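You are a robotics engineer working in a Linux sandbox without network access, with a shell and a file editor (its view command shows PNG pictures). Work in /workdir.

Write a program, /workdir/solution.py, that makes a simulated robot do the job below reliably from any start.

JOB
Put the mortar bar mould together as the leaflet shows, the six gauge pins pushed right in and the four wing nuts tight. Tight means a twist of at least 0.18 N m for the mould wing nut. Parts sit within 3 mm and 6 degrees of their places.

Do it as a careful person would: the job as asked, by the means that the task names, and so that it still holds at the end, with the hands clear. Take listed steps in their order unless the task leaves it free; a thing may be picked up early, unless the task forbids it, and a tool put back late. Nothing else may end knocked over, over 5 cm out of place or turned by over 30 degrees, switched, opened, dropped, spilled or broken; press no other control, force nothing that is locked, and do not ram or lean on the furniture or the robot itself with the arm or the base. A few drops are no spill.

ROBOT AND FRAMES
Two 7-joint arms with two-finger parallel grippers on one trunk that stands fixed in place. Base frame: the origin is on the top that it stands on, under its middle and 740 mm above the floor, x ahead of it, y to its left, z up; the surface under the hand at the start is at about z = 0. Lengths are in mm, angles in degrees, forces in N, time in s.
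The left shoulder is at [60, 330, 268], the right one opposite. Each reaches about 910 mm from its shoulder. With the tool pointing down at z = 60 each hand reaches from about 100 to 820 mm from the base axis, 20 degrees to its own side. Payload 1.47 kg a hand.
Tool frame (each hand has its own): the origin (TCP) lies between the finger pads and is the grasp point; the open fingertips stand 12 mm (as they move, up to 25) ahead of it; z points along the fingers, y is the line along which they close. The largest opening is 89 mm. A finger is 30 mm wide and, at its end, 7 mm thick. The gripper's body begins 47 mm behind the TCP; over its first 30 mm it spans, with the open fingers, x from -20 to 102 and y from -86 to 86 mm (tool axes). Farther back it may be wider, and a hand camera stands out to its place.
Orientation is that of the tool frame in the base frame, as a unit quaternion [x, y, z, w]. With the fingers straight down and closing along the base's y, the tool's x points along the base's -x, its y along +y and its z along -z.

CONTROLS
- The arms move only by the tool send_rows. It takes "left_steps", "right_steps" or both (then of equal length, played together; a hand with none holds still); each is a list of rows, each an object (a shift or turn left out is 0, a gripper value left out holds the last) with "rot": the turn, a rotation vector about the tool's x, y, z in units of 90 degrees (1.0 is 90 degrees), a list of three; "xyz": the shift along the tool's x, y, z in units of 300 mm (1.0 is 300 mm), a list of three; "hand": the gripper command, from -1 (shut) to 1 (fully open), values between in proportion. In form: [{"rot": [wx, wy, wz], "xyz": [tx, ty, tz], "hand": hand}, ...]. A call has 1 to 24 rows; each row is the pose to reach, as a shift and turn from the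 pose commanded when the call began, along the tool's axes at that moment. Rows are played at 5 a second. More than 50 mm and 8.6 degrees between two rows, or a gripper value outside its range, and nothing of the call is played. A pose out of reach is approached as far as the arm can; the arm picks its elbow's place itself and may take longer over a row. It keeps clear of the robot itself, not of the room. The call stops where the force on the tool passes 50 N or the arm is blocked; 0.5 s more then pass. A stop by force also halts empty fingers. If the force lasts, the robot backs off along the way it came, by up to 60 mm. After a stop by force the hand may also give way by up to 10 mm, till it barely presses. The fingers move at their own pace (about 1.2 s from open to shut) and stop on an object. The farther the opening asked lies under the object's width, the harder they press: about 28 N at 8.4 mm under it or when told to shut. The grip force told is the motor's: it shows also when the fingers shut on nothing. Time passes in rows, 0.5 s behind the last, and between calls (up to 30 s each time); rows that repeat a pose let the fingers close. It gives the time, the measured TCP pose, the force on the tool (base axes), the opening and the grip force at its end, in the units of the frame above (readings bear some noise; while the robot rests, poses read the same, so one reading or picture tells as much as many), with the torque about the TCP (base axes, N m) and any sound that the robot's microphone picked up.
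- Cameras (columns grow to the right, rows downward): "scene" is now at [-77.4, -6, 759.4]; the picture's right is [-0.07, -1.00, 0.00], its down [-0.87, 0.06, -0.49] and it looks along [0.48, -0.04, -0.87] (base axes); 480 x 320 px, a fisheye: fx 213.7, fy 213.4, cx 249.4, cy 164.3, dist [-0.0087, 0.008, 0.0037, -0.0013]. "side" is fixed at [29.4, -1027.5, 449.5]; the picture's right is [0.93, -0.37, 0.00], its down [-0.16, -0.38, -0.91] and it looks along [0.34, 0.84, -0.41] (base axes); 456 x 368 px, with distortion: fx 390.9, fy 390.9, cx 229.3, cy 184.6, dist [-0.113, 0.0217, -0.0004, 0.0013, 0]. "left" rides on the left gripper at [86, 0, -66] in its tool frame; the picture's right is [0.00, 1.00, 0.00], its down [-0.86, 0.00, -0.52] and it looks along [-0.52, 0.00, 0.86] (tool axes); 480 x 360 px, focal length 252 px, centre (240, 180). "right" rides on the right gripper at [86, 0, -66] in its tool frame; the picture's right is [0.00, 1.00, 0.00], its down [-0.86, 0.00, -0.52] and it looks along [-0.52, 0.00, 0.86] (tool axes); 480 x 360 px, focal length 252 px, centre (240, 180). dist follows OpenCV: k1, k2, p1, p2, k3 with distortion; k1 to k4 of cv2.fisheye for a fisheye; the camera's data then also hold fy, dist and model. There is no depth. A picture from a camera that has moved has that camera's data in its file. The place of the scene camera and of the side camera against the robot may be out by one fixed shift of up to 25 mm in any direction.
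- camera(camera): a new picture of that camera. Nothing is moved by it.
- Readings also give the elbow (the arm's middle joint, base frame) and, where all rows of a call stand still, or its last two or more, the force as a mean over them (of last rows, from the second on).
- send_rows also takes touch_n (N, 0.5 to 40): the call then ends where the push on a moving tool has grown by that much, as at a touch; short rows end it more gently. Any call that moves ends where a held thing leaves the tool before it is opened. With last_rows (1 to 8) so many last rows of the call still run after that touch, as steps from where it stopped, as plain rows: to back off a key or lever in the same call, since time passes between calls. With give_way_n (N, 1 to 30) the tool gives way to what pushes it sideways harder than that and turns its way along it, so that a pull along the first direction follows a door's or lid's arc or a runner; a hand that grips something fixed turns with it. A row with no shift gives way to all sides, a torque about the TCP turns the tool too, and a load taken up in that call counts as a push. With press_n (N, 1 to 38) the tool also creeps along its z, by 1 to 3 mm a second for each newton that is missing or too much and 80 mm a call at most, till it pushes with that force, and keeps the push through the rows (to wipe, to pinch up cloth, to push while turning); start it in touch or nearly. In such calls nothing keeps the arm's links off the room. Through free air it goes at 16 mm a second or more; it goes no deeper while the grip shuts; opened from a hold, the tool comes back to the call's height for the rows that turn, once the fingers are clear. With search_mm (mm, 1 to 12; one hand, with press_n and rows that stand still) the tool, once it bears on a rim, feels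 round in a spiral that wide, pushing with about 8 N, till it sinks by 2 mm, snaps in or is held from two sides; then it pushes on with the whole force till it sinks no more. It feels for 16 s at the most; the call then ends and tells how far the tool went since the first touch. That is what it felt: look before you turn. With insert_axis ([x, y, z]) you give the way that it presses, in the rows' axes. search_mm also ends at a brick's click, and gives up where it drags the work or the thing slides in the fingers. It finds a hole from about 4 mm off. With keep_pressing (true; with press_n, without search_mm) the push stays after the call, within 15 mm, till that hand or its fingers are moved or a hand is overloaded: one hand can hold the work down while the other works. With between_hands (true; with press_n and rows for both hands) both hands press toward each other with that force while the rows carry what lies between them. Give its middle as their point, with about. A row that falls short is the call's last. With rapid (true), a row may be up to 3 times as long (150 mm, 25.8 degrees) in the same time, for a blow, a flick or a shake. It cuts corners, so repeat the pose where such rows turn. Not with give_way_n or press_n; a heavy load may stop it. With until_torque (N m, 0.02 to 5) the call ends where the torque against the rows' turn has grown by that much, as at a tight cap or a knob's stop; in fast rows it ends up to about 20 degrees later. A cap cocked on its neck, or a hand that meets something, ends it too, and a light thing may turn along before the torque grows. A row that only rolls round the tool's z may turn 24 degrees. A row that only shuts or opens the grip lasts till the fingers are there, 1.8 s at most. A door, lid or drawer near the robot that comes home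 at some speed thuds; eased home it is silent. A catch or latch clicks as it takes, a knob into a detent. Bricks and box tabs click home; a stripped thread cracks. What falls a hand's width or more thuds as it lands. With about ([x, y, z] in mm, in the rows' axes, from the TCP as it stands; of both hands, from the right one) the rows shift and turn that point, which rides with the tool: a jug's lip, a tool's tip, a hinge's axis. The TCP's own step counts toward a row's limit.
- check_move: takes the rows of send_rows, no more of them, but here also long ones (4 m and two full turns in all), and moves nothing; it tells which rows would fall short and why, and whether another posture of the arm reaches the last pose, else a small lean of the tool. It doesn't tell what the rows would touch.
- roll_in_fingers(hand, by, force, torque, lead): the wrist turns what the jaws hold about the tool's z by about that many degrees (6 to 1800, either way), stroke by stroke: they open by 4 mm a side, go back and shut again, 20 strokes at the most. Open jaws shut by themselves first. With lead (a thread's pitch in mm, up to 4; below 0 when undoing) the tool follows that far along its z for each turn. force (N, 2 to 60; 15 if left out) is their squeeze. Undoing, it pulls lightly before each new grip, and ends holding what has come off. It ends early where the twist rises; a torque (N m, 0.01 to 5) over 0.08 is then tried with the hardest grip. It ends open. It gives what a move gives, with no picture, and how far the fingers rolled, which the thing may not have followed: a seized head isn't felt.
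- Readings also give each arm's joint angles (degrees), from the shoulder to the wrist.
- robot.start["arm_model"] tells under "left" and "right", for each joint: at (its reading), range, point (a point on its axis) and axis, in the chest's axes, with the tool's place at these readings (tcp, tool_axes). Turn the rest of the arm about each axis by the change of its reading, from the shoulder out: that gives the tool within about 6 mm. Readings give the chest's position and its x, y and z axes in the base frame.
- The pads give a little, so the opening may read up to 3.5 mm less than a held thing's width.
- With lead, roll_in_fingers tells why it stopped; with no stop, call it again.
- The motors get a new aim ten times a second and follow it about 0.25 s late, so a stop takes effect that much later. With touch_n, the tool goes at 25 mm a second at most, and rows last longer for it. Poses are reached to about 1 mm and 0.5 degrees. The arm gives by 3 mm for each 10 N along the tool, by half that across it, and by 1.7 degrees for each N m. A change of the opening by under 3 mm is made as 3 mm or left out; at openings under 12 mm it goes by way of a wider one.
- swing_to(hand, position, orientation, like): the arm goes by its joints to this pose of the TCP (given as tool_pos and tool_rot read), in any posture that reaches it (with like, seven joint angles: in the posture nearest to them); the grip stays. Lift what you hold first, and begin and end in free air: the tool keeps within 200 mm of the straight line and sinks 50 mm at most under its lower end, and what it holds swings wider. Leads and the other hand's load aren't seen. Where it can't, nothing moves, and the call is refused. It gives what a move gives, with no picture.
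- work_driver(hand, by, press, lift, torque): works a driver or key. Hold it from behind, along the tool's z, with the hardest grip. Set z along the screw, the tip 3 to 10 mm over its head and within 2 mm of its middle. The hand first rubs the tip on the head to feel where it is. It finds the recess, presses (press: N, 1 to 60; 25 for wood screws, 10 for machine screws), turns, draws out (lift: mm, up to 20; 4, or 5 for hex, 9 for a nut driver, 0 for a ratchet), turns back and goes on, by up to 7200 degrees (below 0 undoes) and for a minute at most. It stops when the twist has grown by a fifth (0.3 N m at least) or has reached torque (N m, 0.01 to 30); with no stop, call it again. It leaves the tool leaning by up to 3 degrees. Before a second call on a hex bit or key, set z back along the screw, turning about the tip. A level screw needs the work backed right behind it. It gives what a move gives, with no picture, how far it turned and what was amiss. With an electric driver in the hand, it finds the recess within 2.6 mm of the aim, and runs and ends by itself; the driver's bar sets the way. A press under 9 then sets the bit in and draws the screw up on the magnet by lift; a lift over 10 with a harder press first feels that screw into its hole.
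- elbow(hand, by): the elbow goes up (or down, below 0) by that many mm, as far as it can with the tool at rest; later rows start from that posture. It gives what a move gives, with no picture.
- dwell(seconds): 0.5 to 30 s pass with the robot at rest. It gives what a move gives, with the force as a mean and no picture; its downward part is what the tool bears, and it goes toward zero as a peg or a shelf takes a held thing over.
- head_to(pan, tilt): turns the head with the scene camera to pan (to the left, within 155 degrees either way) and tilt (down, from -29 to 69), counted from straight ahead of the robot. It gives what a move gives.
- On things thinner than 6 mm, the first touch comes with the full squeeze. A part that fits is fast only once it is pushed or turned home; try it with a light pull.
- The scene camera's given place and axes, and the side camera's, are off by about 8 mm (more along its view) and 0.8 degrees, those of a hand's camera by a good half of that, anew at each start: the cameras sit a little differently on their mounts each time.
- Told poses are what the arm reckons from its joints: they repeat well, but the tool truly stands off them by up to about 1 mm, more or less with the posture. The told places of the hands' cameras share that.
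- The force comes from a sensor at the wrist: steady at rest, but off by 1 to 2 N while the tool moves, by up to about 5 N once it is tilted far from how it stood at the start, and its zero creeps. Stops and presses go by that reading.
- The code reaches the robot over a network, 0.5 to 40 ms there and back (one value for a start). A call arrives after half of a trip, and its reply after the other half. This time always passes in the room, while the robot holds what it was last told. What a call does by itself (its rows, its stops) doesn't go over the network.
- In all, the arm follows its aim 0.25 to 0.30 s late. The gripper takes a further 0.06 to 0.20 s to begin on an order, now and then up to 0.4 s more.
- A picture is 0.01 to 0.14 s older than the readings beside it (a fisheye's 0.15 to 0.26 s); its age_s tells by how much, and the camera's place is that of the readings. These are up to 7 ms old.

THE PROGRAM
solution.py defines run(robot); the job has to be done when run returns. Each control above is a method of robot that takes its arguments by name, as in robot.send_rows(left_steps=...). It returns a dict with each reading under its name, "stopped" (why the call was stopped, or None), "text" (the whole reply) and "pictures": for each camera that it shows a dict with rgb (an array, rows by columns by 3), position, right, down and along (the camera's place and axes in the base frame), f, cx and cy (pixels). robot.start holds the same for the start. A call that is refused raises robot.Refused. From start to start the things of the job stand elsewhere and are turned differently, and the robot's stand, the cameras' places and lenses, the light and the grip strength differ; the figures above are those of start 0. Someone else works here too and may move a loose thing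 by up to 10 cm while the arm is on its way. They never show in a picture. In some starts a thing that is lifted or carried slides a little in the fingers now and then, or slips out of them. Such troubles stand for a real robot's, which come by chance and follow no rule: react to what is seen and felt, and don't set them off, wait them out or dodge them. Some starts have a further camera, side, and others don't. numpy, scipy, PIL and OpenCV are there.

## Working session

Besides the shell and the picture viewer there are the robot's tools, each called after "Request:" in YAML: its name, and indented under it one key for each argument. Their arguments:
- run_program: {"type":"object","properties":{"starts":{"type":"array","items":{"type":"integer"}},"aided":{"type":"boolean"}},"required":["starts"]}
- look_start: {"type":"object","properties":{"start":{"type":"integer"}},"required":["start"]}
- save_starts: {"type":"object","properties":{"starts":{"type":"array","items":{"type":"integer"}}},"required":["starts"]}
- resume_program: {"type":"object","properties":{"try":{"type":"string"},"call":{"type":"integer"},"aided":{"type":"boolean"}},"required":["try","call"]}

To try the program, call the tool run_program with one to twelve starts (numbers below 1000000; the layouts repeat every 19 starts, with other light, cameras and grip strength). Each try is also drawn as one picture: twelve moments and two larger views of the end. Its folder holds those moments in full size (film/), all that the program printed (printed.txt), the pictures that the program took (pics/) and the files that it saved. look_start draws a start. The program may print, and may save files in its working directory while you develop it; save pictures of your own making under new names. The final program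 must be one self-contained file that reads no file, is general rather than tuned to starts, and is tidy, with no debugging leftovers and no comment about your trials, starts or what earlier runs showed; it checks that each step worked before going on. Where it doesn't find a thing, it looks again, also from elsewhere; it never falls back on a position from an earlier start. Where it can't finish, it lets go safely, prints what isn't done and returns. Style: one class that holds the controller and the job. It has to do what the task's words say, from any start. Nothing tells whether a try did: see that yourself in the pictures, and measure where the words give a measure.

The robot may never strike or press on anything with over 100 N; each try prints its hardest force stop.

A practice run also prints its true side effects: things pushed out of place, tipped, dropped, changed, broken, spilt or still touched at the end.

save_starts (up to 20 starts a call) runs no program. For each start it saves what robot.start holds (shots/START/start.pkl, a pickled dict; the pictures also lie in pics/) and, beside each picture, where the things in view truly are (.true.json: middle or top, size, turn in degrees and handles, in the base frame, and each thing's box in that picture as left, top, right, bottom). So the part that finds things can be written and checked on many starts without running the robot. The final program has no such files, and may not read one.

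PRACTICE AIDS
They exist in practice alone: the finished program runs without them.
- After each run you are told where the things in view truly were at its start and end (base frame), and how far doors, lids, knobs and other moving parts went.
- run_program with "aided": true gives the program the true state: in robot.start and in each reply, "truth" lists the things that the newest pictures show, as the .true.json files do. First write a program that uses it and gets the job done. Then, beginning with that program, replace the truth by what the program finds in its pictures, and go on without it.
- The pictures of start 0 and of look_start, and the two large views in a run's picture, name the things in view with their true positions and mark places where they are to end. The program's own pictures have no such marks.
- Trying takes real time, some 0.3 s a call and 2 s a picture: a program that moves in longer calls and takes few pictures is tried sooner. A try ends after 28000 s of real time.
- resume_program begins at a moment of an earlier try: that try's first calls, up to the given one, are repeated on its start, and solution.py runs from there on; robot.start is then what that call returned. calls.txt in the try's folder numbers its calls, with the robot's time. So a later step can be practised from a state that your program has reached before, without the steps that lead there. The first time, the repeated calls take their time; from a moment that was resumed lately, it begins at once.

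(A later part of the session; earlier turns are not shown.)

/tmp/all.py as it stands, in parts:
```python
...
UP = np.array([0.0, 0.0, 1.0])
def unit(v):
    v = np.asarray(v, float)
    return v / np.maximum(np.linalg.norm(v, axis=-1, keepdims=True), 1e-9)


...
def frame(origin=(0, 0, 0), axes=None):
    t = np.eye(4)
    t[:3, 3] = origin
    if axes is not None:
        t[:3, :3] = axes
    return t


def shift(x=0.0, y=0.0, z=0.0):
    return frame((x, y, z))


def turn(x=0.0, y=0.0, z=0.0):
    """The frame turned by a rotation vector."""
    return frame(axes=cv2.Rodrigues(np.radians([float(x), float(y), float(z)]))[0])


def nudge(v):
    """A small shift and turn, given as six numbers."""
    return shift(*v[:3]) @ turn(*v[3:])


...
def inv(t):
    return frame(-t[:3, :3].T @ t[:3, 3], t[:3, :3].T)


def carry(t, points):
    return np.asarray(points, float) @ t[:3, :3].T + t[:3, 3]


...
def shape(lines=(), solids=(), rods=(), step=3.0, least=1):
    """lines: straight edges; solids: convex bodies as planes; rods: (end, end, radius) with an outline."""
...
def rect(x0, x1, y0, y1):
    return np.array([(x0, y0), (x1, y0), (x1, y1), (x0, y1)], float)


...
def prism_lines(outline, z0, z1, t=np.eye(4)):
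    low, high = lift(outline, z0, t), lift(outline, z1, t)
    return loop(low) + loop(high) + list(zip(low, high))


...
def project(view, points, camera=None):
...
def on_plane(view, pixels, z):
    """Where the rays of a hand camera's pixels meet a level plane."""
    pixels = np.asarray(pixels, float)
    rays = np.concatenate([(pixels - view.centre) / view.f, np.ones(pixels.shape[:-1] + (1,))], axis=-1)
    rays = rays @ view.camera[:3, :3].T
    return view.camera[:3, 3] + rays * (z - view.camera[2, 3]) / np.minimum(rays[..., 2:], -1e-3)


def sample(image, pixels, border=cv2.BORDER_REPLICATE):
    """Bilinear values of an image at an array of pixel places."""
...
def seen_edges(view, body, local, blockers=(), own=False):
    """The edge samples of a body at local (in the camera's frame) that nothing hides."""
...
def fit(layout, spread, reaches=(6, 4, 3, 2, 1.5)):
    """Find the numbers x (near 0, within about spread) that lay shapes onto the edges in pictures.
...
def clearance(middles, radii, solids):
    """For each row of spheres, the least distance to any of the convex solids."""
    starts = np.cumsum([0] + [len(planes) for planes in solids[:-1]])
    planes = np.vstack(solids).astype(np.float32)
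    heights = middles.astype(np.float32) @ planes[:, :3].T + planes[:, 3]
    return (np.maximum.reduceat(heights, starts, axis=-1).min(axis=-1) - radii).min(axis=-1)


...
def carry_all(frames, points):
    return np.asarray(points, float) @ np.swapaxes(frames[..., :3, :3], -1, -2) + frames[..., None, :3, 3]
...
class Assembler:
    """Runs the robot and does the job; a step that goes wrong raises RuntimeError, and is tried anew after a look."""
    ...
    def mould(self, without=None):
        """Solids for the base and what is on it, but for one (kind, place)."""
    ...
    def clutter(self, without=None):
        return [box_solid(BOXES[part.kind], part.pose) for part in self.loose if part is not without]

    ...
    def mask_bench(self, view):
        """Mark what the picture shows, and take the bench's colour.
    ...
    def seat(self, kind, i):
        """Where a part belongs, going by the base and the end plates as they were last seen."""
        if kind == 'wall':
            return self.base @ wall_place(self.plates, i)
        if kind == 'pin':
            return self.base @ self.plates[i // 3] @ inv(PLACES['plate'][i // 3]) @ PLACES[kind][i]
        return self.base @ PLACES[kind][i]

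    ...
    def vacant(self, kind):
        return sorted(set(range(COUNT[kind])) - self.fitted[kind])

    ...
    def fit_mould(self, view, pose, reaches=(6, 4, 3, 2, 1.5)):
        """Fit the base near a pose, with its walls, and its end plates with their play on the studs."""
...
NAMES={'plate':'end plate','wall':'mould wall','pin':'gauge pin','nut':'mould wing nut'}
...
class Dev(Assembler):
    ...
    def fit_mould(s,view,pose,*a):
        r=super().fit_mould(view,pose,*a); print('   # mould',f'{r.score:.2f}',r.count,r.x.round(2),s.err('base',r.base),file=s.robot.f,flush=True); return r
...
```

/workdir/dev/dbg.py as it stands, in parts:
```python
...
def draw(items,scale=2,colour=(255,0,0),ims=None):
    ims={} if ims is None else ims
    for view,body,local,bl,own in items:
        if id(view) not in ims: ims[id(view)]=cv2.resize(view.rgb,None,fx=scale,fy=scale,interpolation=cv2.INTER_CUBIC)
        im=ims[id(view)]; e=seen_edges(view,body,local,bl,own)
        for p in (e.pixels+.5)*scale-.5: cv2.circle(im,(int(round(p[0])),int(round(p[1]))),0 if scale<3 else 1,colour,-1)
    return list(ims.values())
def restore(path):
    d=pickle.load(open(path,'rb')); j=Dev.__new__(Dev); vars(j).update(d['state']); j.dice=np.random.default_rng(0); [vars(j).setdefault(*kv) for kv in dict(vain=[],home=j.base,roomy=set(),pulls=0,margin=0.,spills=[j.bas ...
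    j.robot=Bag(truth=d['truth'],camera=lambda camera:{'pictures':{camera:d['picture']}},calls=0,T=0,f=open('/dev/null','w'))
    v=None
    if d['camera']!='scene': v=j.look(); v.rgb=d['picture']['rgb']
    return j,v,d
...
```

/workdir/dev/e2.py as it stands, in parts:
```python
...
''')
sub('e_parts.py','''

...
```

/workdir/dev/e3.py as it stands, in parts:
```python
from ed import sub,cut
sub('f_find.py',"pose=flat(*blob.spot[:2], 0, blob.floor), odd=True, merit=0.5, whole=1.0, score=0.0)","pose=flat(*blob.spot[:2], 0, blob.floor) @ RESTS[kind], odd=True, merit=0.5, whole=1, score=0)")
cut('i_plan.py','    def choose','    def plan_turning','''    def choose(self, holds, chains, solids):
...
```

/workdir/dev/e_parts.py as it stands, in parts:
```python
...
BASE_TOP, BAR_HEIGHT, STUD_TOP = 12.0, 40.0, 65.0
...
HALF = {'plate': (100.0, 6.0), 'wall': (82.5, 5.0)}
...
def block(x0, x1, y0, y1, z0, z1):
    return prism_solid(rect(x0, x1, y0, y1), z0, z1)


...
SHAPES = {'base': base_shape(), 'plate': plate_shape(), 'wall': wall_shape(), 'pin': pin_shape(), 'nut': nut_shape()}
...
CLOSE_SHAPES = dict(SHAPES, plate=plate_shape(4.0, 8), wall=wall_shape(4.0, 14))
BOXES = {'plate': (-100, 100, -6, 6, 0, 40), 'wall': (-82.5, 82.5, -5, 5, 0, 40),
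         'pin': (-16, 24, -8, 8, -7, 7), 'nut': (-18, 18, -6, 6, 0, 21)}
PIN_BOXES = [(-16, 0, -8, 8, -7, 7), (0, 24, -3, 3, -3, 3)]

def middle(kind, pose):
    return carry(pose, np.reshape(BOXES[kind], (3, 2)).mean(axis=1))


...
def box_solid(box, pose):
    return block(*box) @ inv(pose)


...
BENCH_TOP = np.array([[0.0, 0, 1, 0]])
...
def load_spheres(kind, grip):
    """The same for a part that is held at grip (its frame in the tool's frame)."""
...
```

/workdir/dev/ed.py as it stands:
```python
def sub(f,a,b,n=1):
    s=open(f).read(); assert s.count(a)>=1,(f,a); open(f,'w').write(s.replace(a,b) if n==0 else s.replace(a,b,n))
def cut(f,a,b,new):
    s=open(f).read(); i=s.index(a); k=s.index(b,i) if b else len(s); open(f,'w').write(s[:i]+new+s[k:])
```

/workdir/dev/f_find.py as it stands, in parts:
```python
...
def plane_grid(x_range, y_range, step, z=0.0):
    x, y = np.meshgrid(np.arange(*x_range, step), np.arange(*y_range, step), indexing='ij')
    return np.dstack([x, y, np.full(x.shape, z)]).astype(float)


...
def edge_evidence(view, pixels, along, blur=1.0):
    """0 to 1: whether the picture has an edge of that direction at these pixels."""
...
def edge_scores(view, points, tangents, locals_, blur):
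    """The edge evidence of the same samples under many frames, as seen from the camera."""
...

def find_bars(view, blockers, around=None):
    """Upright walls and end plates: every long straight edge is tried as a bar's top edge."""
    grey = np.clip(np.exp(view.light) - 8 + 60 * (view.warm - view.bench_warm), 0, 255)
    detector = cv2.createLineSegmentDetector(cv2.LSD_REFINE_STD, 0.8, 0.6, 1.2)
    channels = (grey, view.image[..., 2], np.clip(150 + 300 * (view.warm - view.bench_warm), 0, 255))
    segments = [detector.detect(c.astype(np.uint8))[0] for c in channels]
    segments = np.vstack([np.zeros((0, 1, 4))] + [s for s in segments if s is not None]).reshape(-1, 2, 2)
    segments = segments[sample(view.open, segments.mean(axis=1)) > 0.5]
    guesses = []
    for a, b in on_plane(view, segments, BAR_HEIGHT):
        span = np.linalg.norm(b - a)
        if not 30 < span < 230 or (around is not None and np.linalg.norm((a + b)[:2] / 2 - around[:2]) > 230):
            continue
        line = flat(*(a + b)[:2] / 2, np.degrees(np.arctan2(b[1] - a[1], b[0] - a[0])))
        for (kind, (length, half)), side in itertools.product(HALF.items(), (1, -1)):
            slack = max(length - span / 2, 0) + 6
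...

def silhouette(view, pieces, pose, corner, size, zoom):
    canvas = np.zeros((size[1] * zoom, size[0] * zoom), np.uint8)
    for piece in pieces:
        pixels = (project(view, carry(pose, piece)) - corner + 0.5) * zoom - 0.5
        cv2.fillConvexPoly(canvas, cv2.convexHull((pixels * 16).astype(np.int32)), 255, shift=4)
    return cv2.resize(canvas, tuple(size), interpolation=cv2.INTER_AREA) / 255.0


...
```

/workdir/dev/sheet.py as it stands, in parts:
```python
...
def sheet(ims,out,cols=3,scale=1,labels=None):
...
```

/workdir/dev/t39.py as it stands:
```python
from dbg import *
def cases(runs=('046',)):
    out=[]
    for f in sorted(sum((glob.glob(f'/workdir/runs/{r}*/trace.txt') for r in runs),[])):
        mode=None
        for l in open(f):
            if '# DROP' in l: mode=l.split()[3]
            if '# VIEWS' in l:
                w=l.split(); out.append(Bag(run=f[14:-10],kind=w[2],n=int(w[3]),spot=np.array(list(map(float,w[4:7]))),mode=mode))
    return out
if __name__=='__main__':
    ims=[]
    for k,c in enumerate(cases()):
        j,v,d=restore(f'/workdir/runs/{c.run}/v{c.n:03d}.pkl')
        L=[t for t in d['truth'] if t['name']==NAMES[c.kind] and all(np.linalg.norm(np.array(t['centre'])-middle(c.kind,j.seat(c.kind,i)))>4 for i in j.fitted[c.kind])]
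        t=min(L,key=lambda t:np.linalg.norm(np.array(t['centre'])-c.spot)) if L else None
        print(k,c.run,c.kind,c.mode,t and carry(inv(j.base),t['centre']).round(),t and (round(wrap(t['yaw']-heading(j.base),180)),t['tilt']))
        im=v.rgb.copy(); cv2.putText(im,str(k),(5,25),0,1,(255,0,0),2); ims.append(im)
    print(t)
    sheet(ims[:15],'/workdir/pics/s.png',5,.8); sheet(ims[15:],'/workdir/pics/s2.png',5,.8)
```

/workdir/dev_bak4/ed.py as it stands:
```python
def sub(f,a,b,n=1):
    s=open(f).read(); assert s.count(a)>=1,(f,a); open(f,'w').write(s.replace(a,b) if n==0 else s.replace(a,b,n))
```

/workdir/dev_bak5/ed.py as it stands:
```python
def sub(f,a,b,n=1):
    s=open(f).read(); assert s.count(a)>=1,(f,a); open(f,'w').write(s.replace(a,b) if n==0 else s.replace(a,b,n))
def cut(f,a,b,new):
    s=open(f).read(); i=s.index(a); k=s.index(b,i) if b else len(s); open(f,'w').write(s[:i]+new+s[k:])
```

View /workdir/pics/s.png

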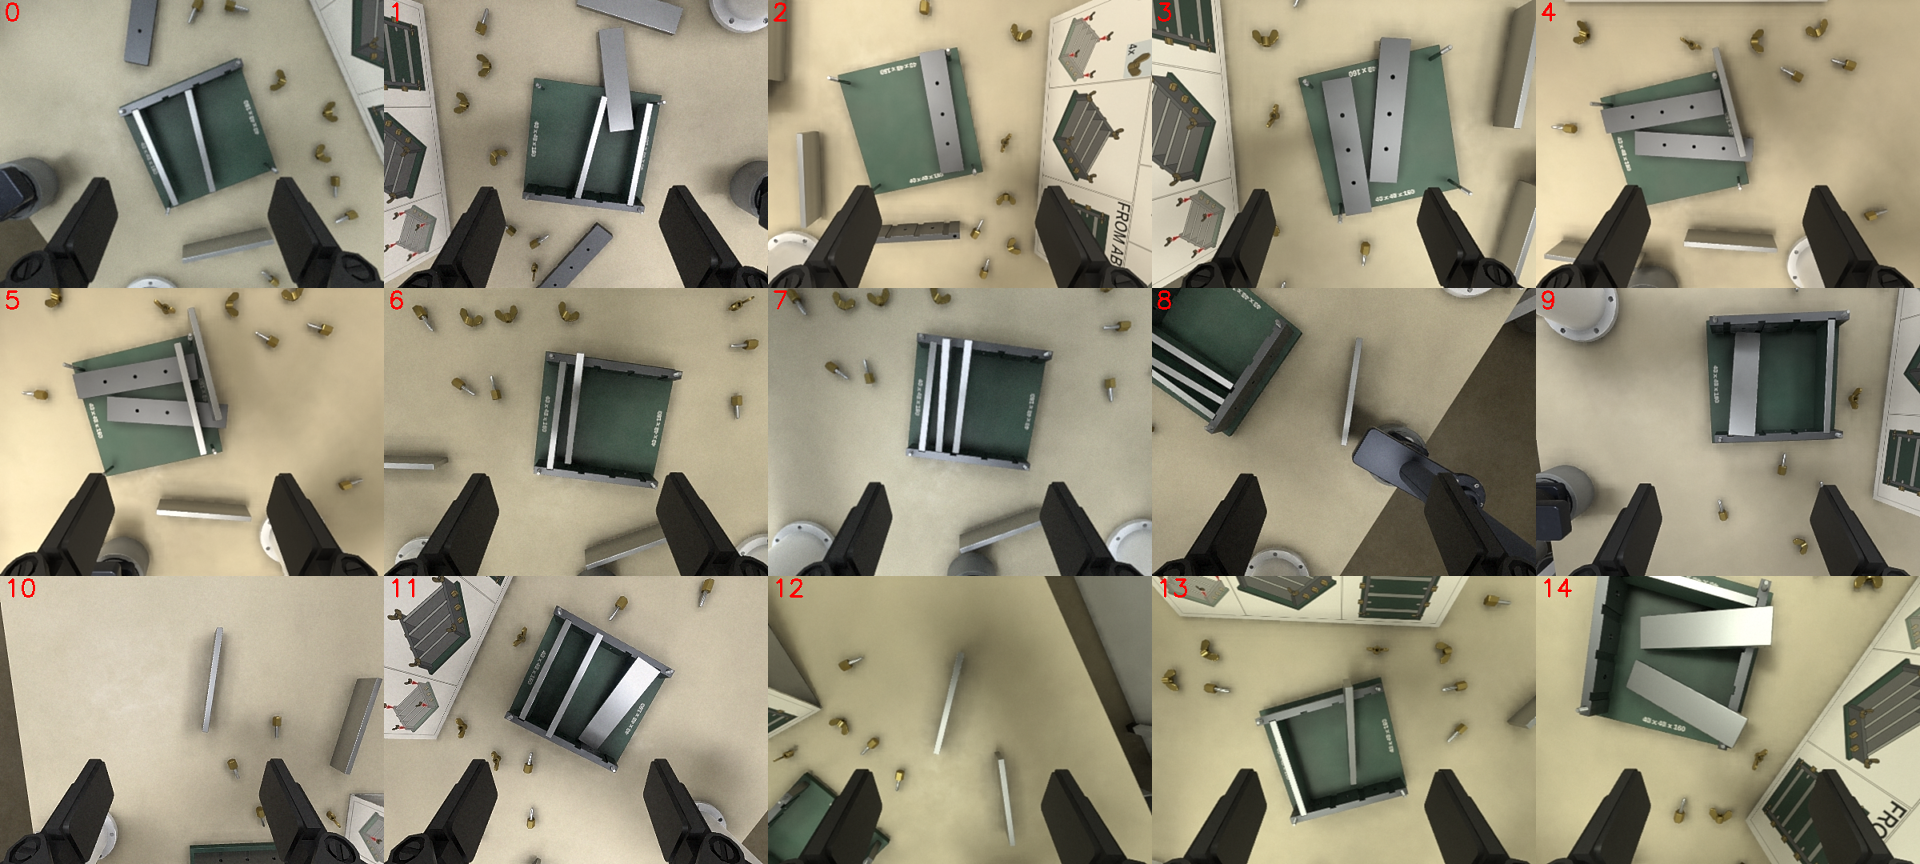

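View /workdir/pics/s2.png

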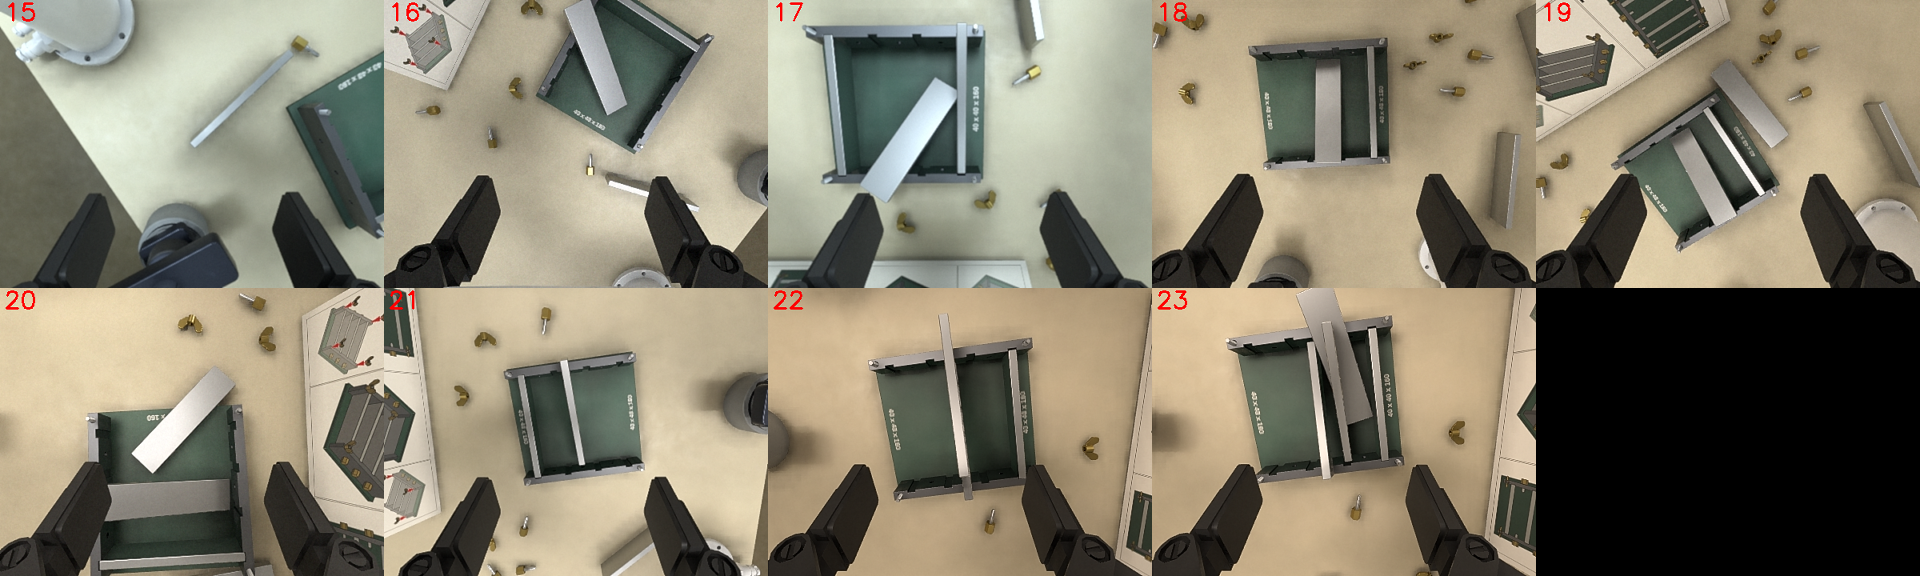

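```bash
cd /workdir/dev; cat > /tmp/e.py <<'EOF'
from ed import sub,cut
cut('f_find.py','def find_bars(view, blockers, around=None):','    segments = segments[sample(view.open','''def straight_edges(view):
    """The straight edges in a picture, each as a pair of pixels."""
    grey = np.clip(np.exp(view.light) - 8 + 60 * (view.warm - view.bench_warm), 0, 255)
    detector = cv2.createLineSegmentDetector(cv2.LSD_REFINE_STD, 0.8, 0.6, 1.2)
    channels = (grey, view.image[..., 2], np.clip(150 + 300 * (view.warm - view.bench_warm), 0, 255))
    segments = [detector.detect(c.astype(np.uint8))[0] for c in channels]
    return np.vstack([np.zeros((0, 1, 4))] + [s for s in segments if s is not None]).reshape(-1, 2, 2)


def find_bars(view, blockers, around=None):
    """Upright walls and end plates: every long straight edge is tried as a bar's top edge."""
    segments = straight_edges(view)
''')
sub('f_find.py','def silhouette(view,','''def lines_in_space(views, spot, solids):
    """Straight edges near a spot that the pictures agree on and that lie on none of the solids, the best first."""
    heights, lines = plane_grid((3, 112), (3, 112), 3.0).reshape(-1, 3)[:, :2, None], []
    for view in views:
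        for segment in straight_edges(view):
            a, b = on_plane(view, segment, 30)
            if np.linalg.norm(b - a) < 35 or np.linalg.norm((a + b - 2 * spot)[:2]) > 520:
                continue
            points = np.linspace(*np.swapaxes(on_plane(view, segment, heights), 0, 1), 10)
            pixels = [(other, project(other, points)) for other in views if other is not view]
            merit = sum(edge_evidence(other, p, unit(p[-1] - p[0])).mean(axis=0) for other, p in pixels)
            line = points[:, merit.argmax()]
            span = np.linalg.norm(line[-1] - line[0])
            if span < 215 and np.median(clearance(line[:, None], np.zeros(1), solids)) > 3:
                lines.append(Bag(points=line, span=span, merit=merit.max() * min(span, 150) ** 0.5))
    return sorted(lines, key=lambda line: -line.merit)


def bar_along(views, kind, line, solids):
    """The best guess at a bar that has one of its long edges on a line, with its merit."""
    length, half = HALF[kind]
    ahead, slack = unit(line.points[-1] - line.points[0]), max(length - line.span / 2, 0) + 6
    aside, body = unit(np.cross(UP, ahead)), load_spheres(kind, np.eye(4))
    edge = frame(line.points.mean(axis=0), np.column_stack([ahead, aside, np.cross(ahead, aside)]))
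    guesses = [(0.0, edge)]
    for roll, side in itertools.product(range(0, 360, 10), (1, -1)):
        pose = edge @ turn(x=roll) @ shift(0, side * half, -BAR_HEIGHT)
        poses = np.array([pose @ shift(x) for x in np.arange(-slack, slack, 3.0)])
        poses = poses[clearance(carry_all(poses, body[:, :3]), body[:, 3], solids) > -5.5]
        merit = np.zeros(len(poses))
        for view in views if len(poses) else ():
            edges = seen_edges(view, OUTLINES[kind], inv(view.camera) @ pose, own=True)
            evidence = edge_scores(view, edges.points, edges.tangents, inv(view.camera) @ poses, 1.2)[0]
            merit += evidence.sum(axis=1) / (evidence.shape[1] + 5)
        guesses += zip(merit, poses)
    return max(guesses, key=lambda guess: guess[0])


def fit_bar(views, kind, pose, blockers):
    """Fit a bar that may lie any way to several pictures."""
    pivot = shift(z=BAR_HEIGHT / 2)

    def place(x):
        return pose @ pivot @ nudge(x) @ inv(pivot)

    screens = [[planes @ view.camera for planes in blockers] for view in views]
    result = fit(lambda x: [(view, CLOSE_SHAPES[kind], inv(view.camera) @ place(x), solids, False)
                            for view, solids in zip(views, screens)], (4, 3, 3, 6, 2, 2), (5, 4, 3, 2, 1.5, 1.5))
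    result.pose = place(result.x)
    return result


def find_stray(views, kind, spot, solids, guesses):
    """A bar that has fallen near a spot, among the solids of all that is known there."""
    tried, leads = [], []
    for line in lines_in_space(views, spot, solids + [BENCH_TOP]):
        if len(tried) < 14 and not any(np.abs(np.sort(line.points[[0, -1]], axis=0) - ends).max() < 5 for ends in tried):
            tried.append(np.sort(line.points[[0, -1]], axis=0))
            leads.append(bar_along(views, kind, line, solids + [BENCH_TOP]))
    guesses = guesses + [pose for _, pose in sorted(leads, key=lambda lead: -lead[0])[:7]]
    fits = [fit_bar(views, kind, pose @ twin, solids) for pose in guesses for twin in TWINS[:1 + (kind == 'plate')]]
    body = load_spheres(kind, np.eye(4))
    fits = [found for found in fits
            if -4.5 < clearance(carry(found.pose, body[:, :3]), body[:, 3], solids + [BENCH_TOP]) < 5]
    return max(fits, key=lambda found: found.evidence, default=None)


def silhouette(view,''')
sub('e_parts.py',"PIN_BOXES = [","""OUTLINES = {kind: shape(prism_lines(rect(*BOXES[kind][:4]), 0, BAR_HEIGHT), [block(*BOXES[kind])], step=14.0, least=5)
            for kind in HALF}
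TWINS = [shift(z=20) @ flip @ shift(z=-20) for flip in (np.eye(4), turn(z=180), turn(x=180), turn(y=180))]
PIN_BOXES = [""")
EOF
python3 /tmp/e.py
cat > t40.py <<'EOF'
from t39 import *
ims=[]; sel=list(map(int,sys.argv[1:])); prev={}
for k,c in enumerate(cases()):
    if sel and k not in sel: continue
    V=[]; sc=[]
    for n in range(c.n,c.n+3):
        j,v,d=restore(f'/workdir/runs/{c.run}/v{n:03d}.pkl'); j.mask_bench(v); V.append(v)
        r=Assembler.fit_mould(j,v,j.base); sc.append(round(r.score,2))
    if r.score>.56: j.base,j.plates=r.base,r.plates
    T=time.time()
    old=[]
    solids=j.mould(('plate',None))+j.clutter()
    for kind,pose in prev.get(c.run,[]):
        f=fit_bar(V,kind,pose,solids)
        if f.score>.4: old.append(box_solid(BOXES[kind],f.pose))
    f=find_stray(V,c.kind,c.spot,solids+old,[j.seat(c.kind,i) for i in j.vacant(c.kind)])
    if f is None: print(k,'none'); continue
    prev.setdefault(c.run,[]).append((c.kind,f.pose))
    m=middle(c.kind,f.pose); L=[t for t in d['truth'] if t['name']==NAMES[c.kind]]
    t=min(L,key=lambda t:np.linalg.norm(np.array(t['centre'])-m))
    print(k,c.kind,sc,f'score {f.score:.2f} ev {f.evidence:.0f} n {f.count}','err',(m-t['centre']).round(1),'tilt',round(np.degrees(np.arccos(abs(f.pose[2,2])))),t['tilt'],'from spot',round(np.linalg.norm((m-c.spot)[:2])),f'{time.time()-T:.1f}s',flush=True)
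    im=draw([(V[0],SHAPES[c.kind],inv(V[0].camera)@f.pose,[],False)],1)[0]; cv2.putText(im,str(k),(5,25),0,1,(255,0,0),2); ims.append(im)
sheet(ims,'/workdir/pics/s.png',6,.66)
EOF
timeout 570 python3 t40.py
```

```text
Traceback (most recent call last):
  File "/tmp/e.py", line 1, in <module>
    from ed import sub,cut
ModuleNotFoundError: No module named 'ed'
Traceback (most recent call last):
  File "/workdir/dev/t40.py", line 16, in <module>
    f=find_stray(V,c.kind,c.spot,solids+old,[j.seat(c.kind,i) for i in j.vacant(c.kind)])
      ^^^^^^^^^^
NameError: name 'find_stray' is not defined
```

```bash
cd /workdir/dev; PYTHONPATH=. python3 /tmp/e.py; timeout 570 python3 t40.py
```

```text
0 wall [0.79, 0.68, 0.86] score 0.76 ev 163 n 447 err [-7.6  2.5  1. ] tilt 22 0 from spot 52 2.3s
1 wall [0.8, 0.89, 0.66] score 0.55 ev 59 n 388 err [-15.2  -1.1   9. ] tilt 25 0 from spot 134 2.3s
2 plate [0.89, 0.91, 0.93] score 0.87 ev 381 n 809 err [-0.3 -0.3  1.1] tilt 89 90 from spot 29 4.0s
3 plate [0.87, 0.91, 0.78] score 0.86 ev 323 n 700 err [-1.5  0.8 -2.1] tilt 87 90 from spot 65 4.4s
4 wall [0.8, 0.67, 0.75] score 0.82 ev 215 n 511 err [ 0.4 -0.3  0.2] tilt 6 6 from spot 11 2.6s
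5 wall [0.75, 0.75, 0.83] score 0.67 ev 132 n 483 err [-0.2 -0.2  0.4] tilt 1 0 from spot 3 3.4s
6 wall [0.72, 0.83, 0.73] score 0.86 ev 221 n 486 err [ 1.   1.4 -1.6] tilt 16 16 from spot 18 2.9s
7 wall [0.66, 0.68, 0.73] score 0.92 ev 248 n 475 err [ 1.3  1.6 -1.4] tilt 15 15 from spot 6 3.0s
8 wall [0.76, 0.95, 0.94] score 0.87 ev 245 n 524 err [-0.4  0.3 -2. ] tilt 1 0 from spot 14 2.5s
9 wall [0.74, 0.78, 0.82] score 0.86 ev 225 n 494 err [ 0.7  0.6 -0.8] tilt 90 90 from spot 38 2.4s
10 wall [0.76, 0.0, 0.7] score 0.75 ev 187 n 531 err [ 1.5  0.1 -0.9] tilt 5 0 from spot 39 3.4s
11 wall [0.75, 0.73, 0.75] score 0.98 ev 247 n 427 err [-1.   0.8 -1.5] tilt 9 9 from spot 1 3.5s
12 wall [0.75, 0.0, 0.76] score 0.84 ev 219 n 502 err [ 0.2 -0.2  0.4] tilt 1 0 from spot 34 2.7s
13 wall [0.8, 0.67, 0.73] score 0.87 ev 262 n 561 err [-0.7 -0.5  0.2] tilt 19 18 from spot 72 3.8s
14 wall [0.62, 0.67, 0.71] score 0.83 ev 221 n 509 err [ 0.3  0.6 -0.2] tilt 87 94 from spot 74 3.6s
15 wall [0.61, 0.9, 0.76] score 0.79 ev 197 n 502 err [ 0.6  0.8 -1.3] tilt 0 0 from spot 62 3.3s
16 wall [0.67, 0.69, 0.71] score 0.77 ev 196 n 536 err [-0.5  2.1 -0.7] tilt 80 100 from spot 81 3.6s
17 wall [0.64, 0.65, 0.76] score 0.85 ev 196 n 434 err [ 0.5  0.5 -2.2] tilt 15 15 from spot 10 4.1s
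18 wall [0.75, 0.78, 0.8] score 0.83 ev 230 n 535 err [ 0.3 -0.3 -1.5] tilt 90 90 from spot 23 2.6s
19 wall [0.78, 0.76, 0.73] score 0.86 ev 238 n 515 err [-0.1 -1.4 -1.4] tilt 90 90 from spot 42 2.8s
20 wall [0.78, 0.74, 0.56] score 0.80 ev 176 n 446 err [ 0.4 -1.2 -2. ] tilt 88 90 from spot 35 3.5s
21 wall [0.8, 0.85, 0.85] score 0.90 ev 259 n 521 err [-1.1 -0.1 -1.8] tilt 16 16 from spot 19 3.5s
22 wall [0.78, 0.82, 0.74] score 0.83 ev 207 n 480 err [-0.1 -0.4  1.4] tilt 13 13 from spot 0 5.7s
23 wall [0.73, 0.81, 0.69] score 0.86 ev 224 n 482 err [ 0.1 -1.2  0.7] tilt 19 19 from spot 0 4.2s
```

```bash
cd /workdir/dev; sed -i "s|    im=draw(\[(V\[0\],SHAPES\[c.kind\],inv(V\[0\].camera)@f.pose,\[\],False)\],1)\[0\]; cv2.putText(im,str(k),(5,25),0,1,(255,0,0),2); ims.append(im)|    ims+=draw([(v,OUTLINES[c.kind] if sel else SHAPES[c.kind],inv(v.camera)@f.pose,[],False) for v in V[:3 if sel else 1]],1)|; s|sheet(ims,'/workdir/pics/s.png',6,.66)|sheet(ims,'/workdir/pics/s.png',3 if sel else 6,1 if sel else .66)|" t40.py; python3 t40.py 0 1 10
```

```text
0 wall [0.79, 0.68, 0.86] score 0.76 ev 163 n 447 err [-7.6  2.5  1. ] tilt 22 0 from spot 52 2.8s
1 wall [0.8, 0.89, 0.66] score 0.55 ev 59 n 388 err [-15.2  -1.1   9. ] tilt 25 0 from spot 134 3.4s
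10 wall [0.76, 0.0, 0.7] score 0.75 ev 187 n 531 err [ 1.5  0.1 -0.9] tilt 5 0 from spot 39 3.4s
```

View /workdir/pics/s.png

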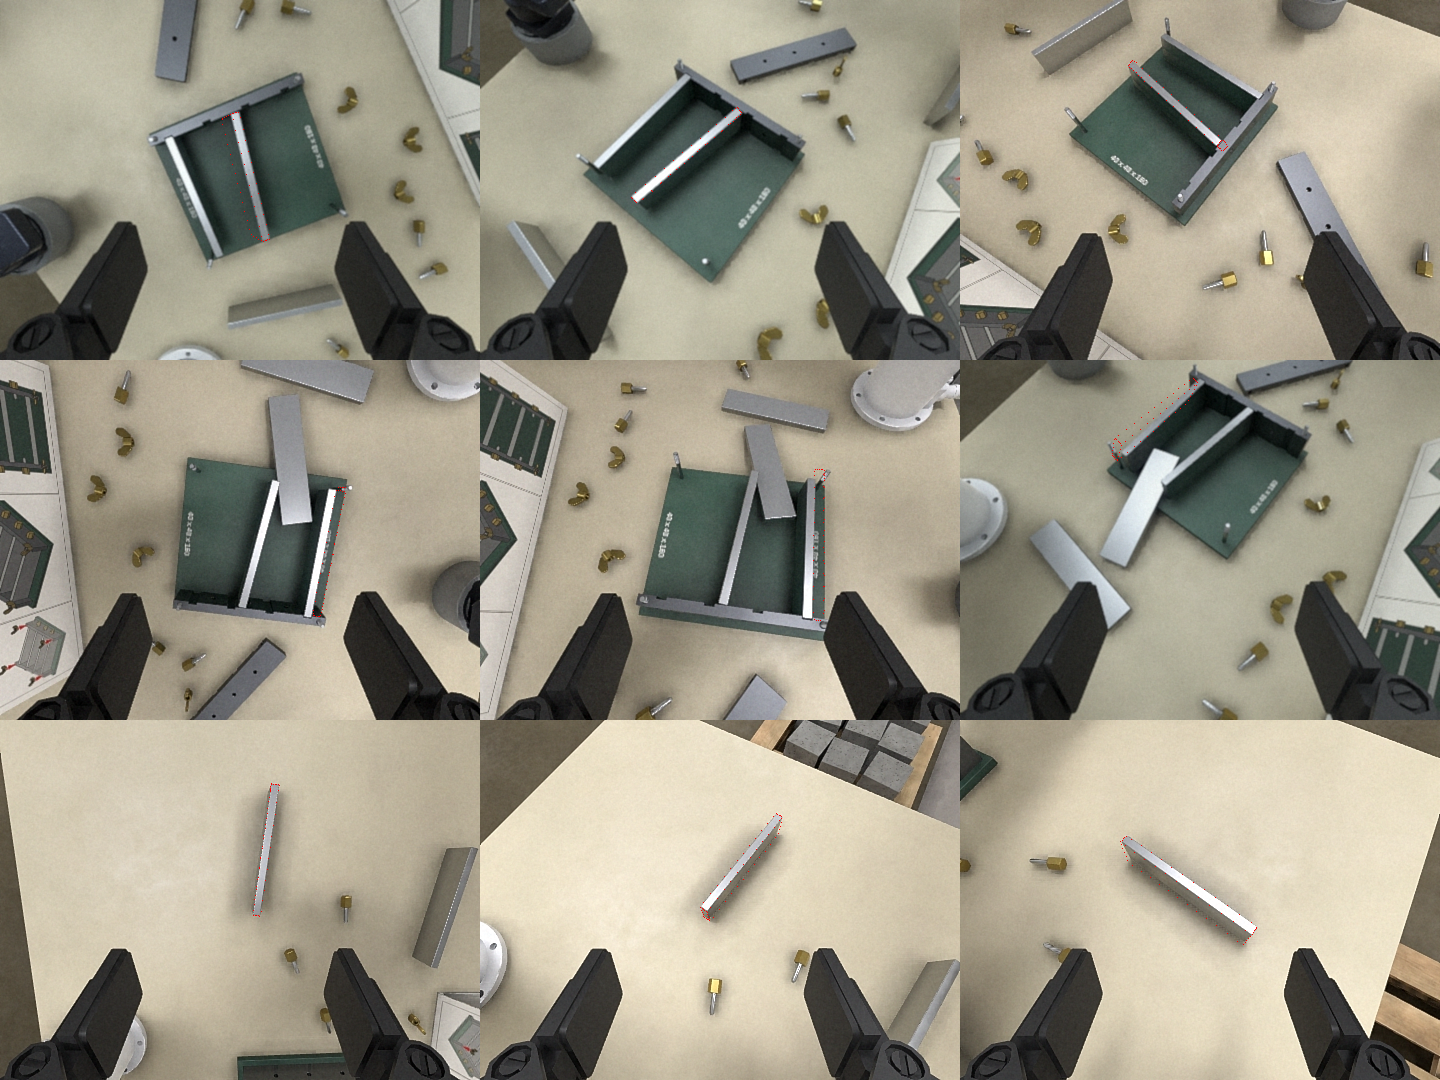

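```bash
cd /workdir/dev; cat > /tmp/e.py <<'EOF'
from ed import sub,cut
cut('f_find.py','def bar_along(views','def silhouette(view,','''def bars_along(views, kind, line, solids):
    """The best guesses, with their merits, at a square and at a leaning bar that has a long edge on a line."""
    length, half = HALF[kind]
    ahead, slack = unit(line.points[-1] - line.points[0]), max(length - line.span / 2, 0) + 6
    aside, body = unit(np.cross(UP, ahead)), load_spheres(kind, np.eye(4))
    edge = frame(line.points.mean(axis=0), np.column_stack([ahead, aside, np.cross(ahead, aside)]))
    guesses = [[(0.0, edge)], [(0.0, edge)]]
    for roll, side in itertools.product(range(0, 360, 10), (1, -1)):
        pose = edge @ turn(x=roll) @ shift(0, side * half, -BAR_HEIGHT)
        poses = np.array([pose @ shift(x) for x in np.arange(-slack, slack, 3.0)])
        poses = poses[clearance(carry_all(poses, body[:, :3]), body[:, 3], solids) > -5.5]
        merit = np.zeros(len(poses))
        for view in views if len(poses) else ():
            edges = seen_edges(view, OUTLINES[kind], inv(view.camera) @ pose, own=True)
            evidence = edge_scores(view, edges.points, edges.tangents, inv(view.camera) @ poses, 1.2)[0]
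            merit += evidence.sum(axis=1) / (evidence.shape[1] + 5)
        guesses[roll % 90 > 0] += zip(merit, poses)
    return [max(group, key=lambda guess: guess[0]) for group in guesses]


def fit_bar(views, kind, pose, blockers, square):
    """Fit a bar to several pictures; its sides are faint, so one that is held square to the level gets the doubt."""
    pivot = shift(z=BAR_HEIGHT / 2)

    def place(x):
        return pose @ pivot @ nudge(x) @ inv(pivot)

    screens = [[planes @ view.camera for planes in blockers] for view in views]
    result = fit(lambda x: [(view, CLOSE_SHAPES[kind], inv(view.camera) @ place(x), solids, False)
                            for view, solids in zip(views, screens)],
                 (4, 3, 3, 0.02 if square else 6, 2, 2), (5, 4, 3, 2, 1.5, 1.5))
    result.pose, result.evidence = place(result.x), result.evidence + 0.2 * result.count * square
    return result


def find_stray(views, kind, spot, solids, guesses):
    """The likeliest fit of a bar that has fallen near a spot, among the solids of all that is known there."""
    tried, leads, ground = [], [], solids + [BENCH_TOP]
    for line in lines_in_space(views, spot, ground):
        ends = np.sort(line.points[[0, -1]], axis=0)
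        if len(tried) < 14 and all(np.abs(ends - other).max() > 5 for other in tried):
            tried.append(ends)
            leads.append(bars_along(views, kind, line, ground))
    square, leaning = ([pose for _, pose in sorted((lead[k] for lead in leads), key=lambda guess: -guess[0])[:5]]
                       for k in (0, 1))
    trials = [(pose, True) for pose in guesses + square] + [(pose, False) for pose in square + leaning]
    fits = [fit_bar(views, kind, pose @ twin, solids, level) for pose, level in trials
            for twin in TWINS[:1 + (kind == 'plate')]]
    body = load_spheres(kind, np.eye(4))
    fits = [found for found in fits if -4.5 < clearance(carry(found.pose, body[:, :3]), body[:, 3], ground) < 5]
    return max(fits, key=lambda found: found.evidence, default=None)


''')
EOF
PYTHONPATH=. python3 /tmp/e.py; sed -i 's/f=fit_bar(V,kind,pose,solids)/f=fit_bar(V,kind,pose,solids,False)/' t40.py; timeout 570 python3 t40.py
```

```text
0 wall [0.79, 0.68, 0.86] score 0.97 ev 264 n 341 err [-0.7  0.7 -1.9] tilt 0 0 from spot 51 3.7s
1 wall [0.8, 0.89, 0.66] score 0.68 ev 237 n 491 err [-0.3 -0.1 -0.7] tilt 90 88 from spot 81 3.8s
2 plate [0.89, 0.91, 0.93] score 0.62 ev 603 n 1429 err [-0.3 -0.6  1.6] tilt 90 90 from spot 29 6.7s
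3 plate [0.87, 0.91, 0.78] score 0.87 ev 554 n 823 err [-1.4  0.8 -1.8] tilt 90 90 from spot 65 6.5s
4 wall [0.8, 0.67, 0.75] score 0.81 ev 315 n 513 err [ 0.4 -0.3  0.3] tilt 6 6 from spot 11 3.6s
5 wall [0.75, 0.75, 0.83] score 0.65 ev 205 n 456 err [-0.3  0.   0.4] tilt 0 0 from spot 4 4.2s
6 wall [0.72, 0.83, 0.73] score 0.85 ev 315 n 485 err [ 1.   1.3 -1.6] tilt 16 16 from spot 18 4.0s
7 wall [0.66, 0.68, 0.73] score 0.84 ev 281 n 436 err [ 1.3  1.2 -1.2] tilt 15 15 from spot 5 4.6s
8 wall [0.76, 0.95, 0.94] score 0.84 ev 334 n 524 err [-0.2  0.2 -2.4] tilt 1 0 from spot 14 3.8s
9 wall [0.74, 0.78, 0.82] score 0.86 ev 323 n 492 err [ 0.7  0.6 -0.8] tilt 90 90 from spot 38 3.1s
10 wall [0.76, 0.0, 0.7] score 0.83 ev 328 n 521 err [-0.2  0.7 -1.1] tilt 0 0 from spot 37 3.8s
11 wall [0.75, 0.73, 0.75] score 0.98 ev 332 n 427 err [-1.   0.8 -1.5] tilt 9 9 from spot 1 3.8s
12 wall [0.75, 0.0, 0.76] score 0.84 ev 319 n 500 err [ 0.1 -0.4  0.8] tilt 0 0 from spot 34 3.1s
13 wall [0.8, 0.67, 0.73] score 0.75 ev 309 n 558 err [-0.4 -1.9  0.1] tilt 18 18 from spot 72 4.1s
14 wall [0.62, 0.67, 0.71] score 0.69 ev 267 n 542 err [-0.4  1.1 -0.1] tilt 90 94 from spot 74 3.8s
15 wall [0.61, 0.9, 0.76] score 0.81 ev 303 n 499 err [ 0.5  0.8 -1.2] tilt 0 0 from spot 62 4.1s
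16 wall [0.67, 0.69, 0.71] score 0.76 ev 194 n 536 err [-0.6  2.  -0.9] tilt 81 100 from spot 81 4.1s
17 wall [0.64, 0.65, 0.76] score 0.84 ev 254 n 398 err [ 0.6  0.6 -2.1] tilt 15 15 from spot 10 3.9s
18 wall [0.75, 0.78, 0.8] score 0.83 ev 338 n 535 err [ 0.3 -0.3 -1.5] tilt 90 90 from spot 23 3.5s
19 wall [0.78, 0.76, 0.73] score 0.86 ev 340 n 516 err [-0.1 -1.4 -1.3] tilt 90 90 from spot 42 4.1s
20 wall [0.78, 0.74, 0.56] score 0.78 ev 262 n 449 err [ 0.2 -1.  -2.1] tilt 90 90 from spot 35 4.7s
21 wall [0.8, 0.85, 0.85] score 0.90 ev 363 n 521 err [-1.1 -0.1 -1.8] tilt 16 16 from spot 19 3.3s
22 wall [0.78, 0.82, 0.74] score 0.82 ev 317 n 507 err [-0.7  0.5 -0.5] tilt 13 13 from spot 1 3.3s
23 wall [0.73, 0.81, 0.69] score 0.87 ev 334 n 498 err [-0.  -0.8  0.3] tilt 20 19 from spot 0 3.8s
```

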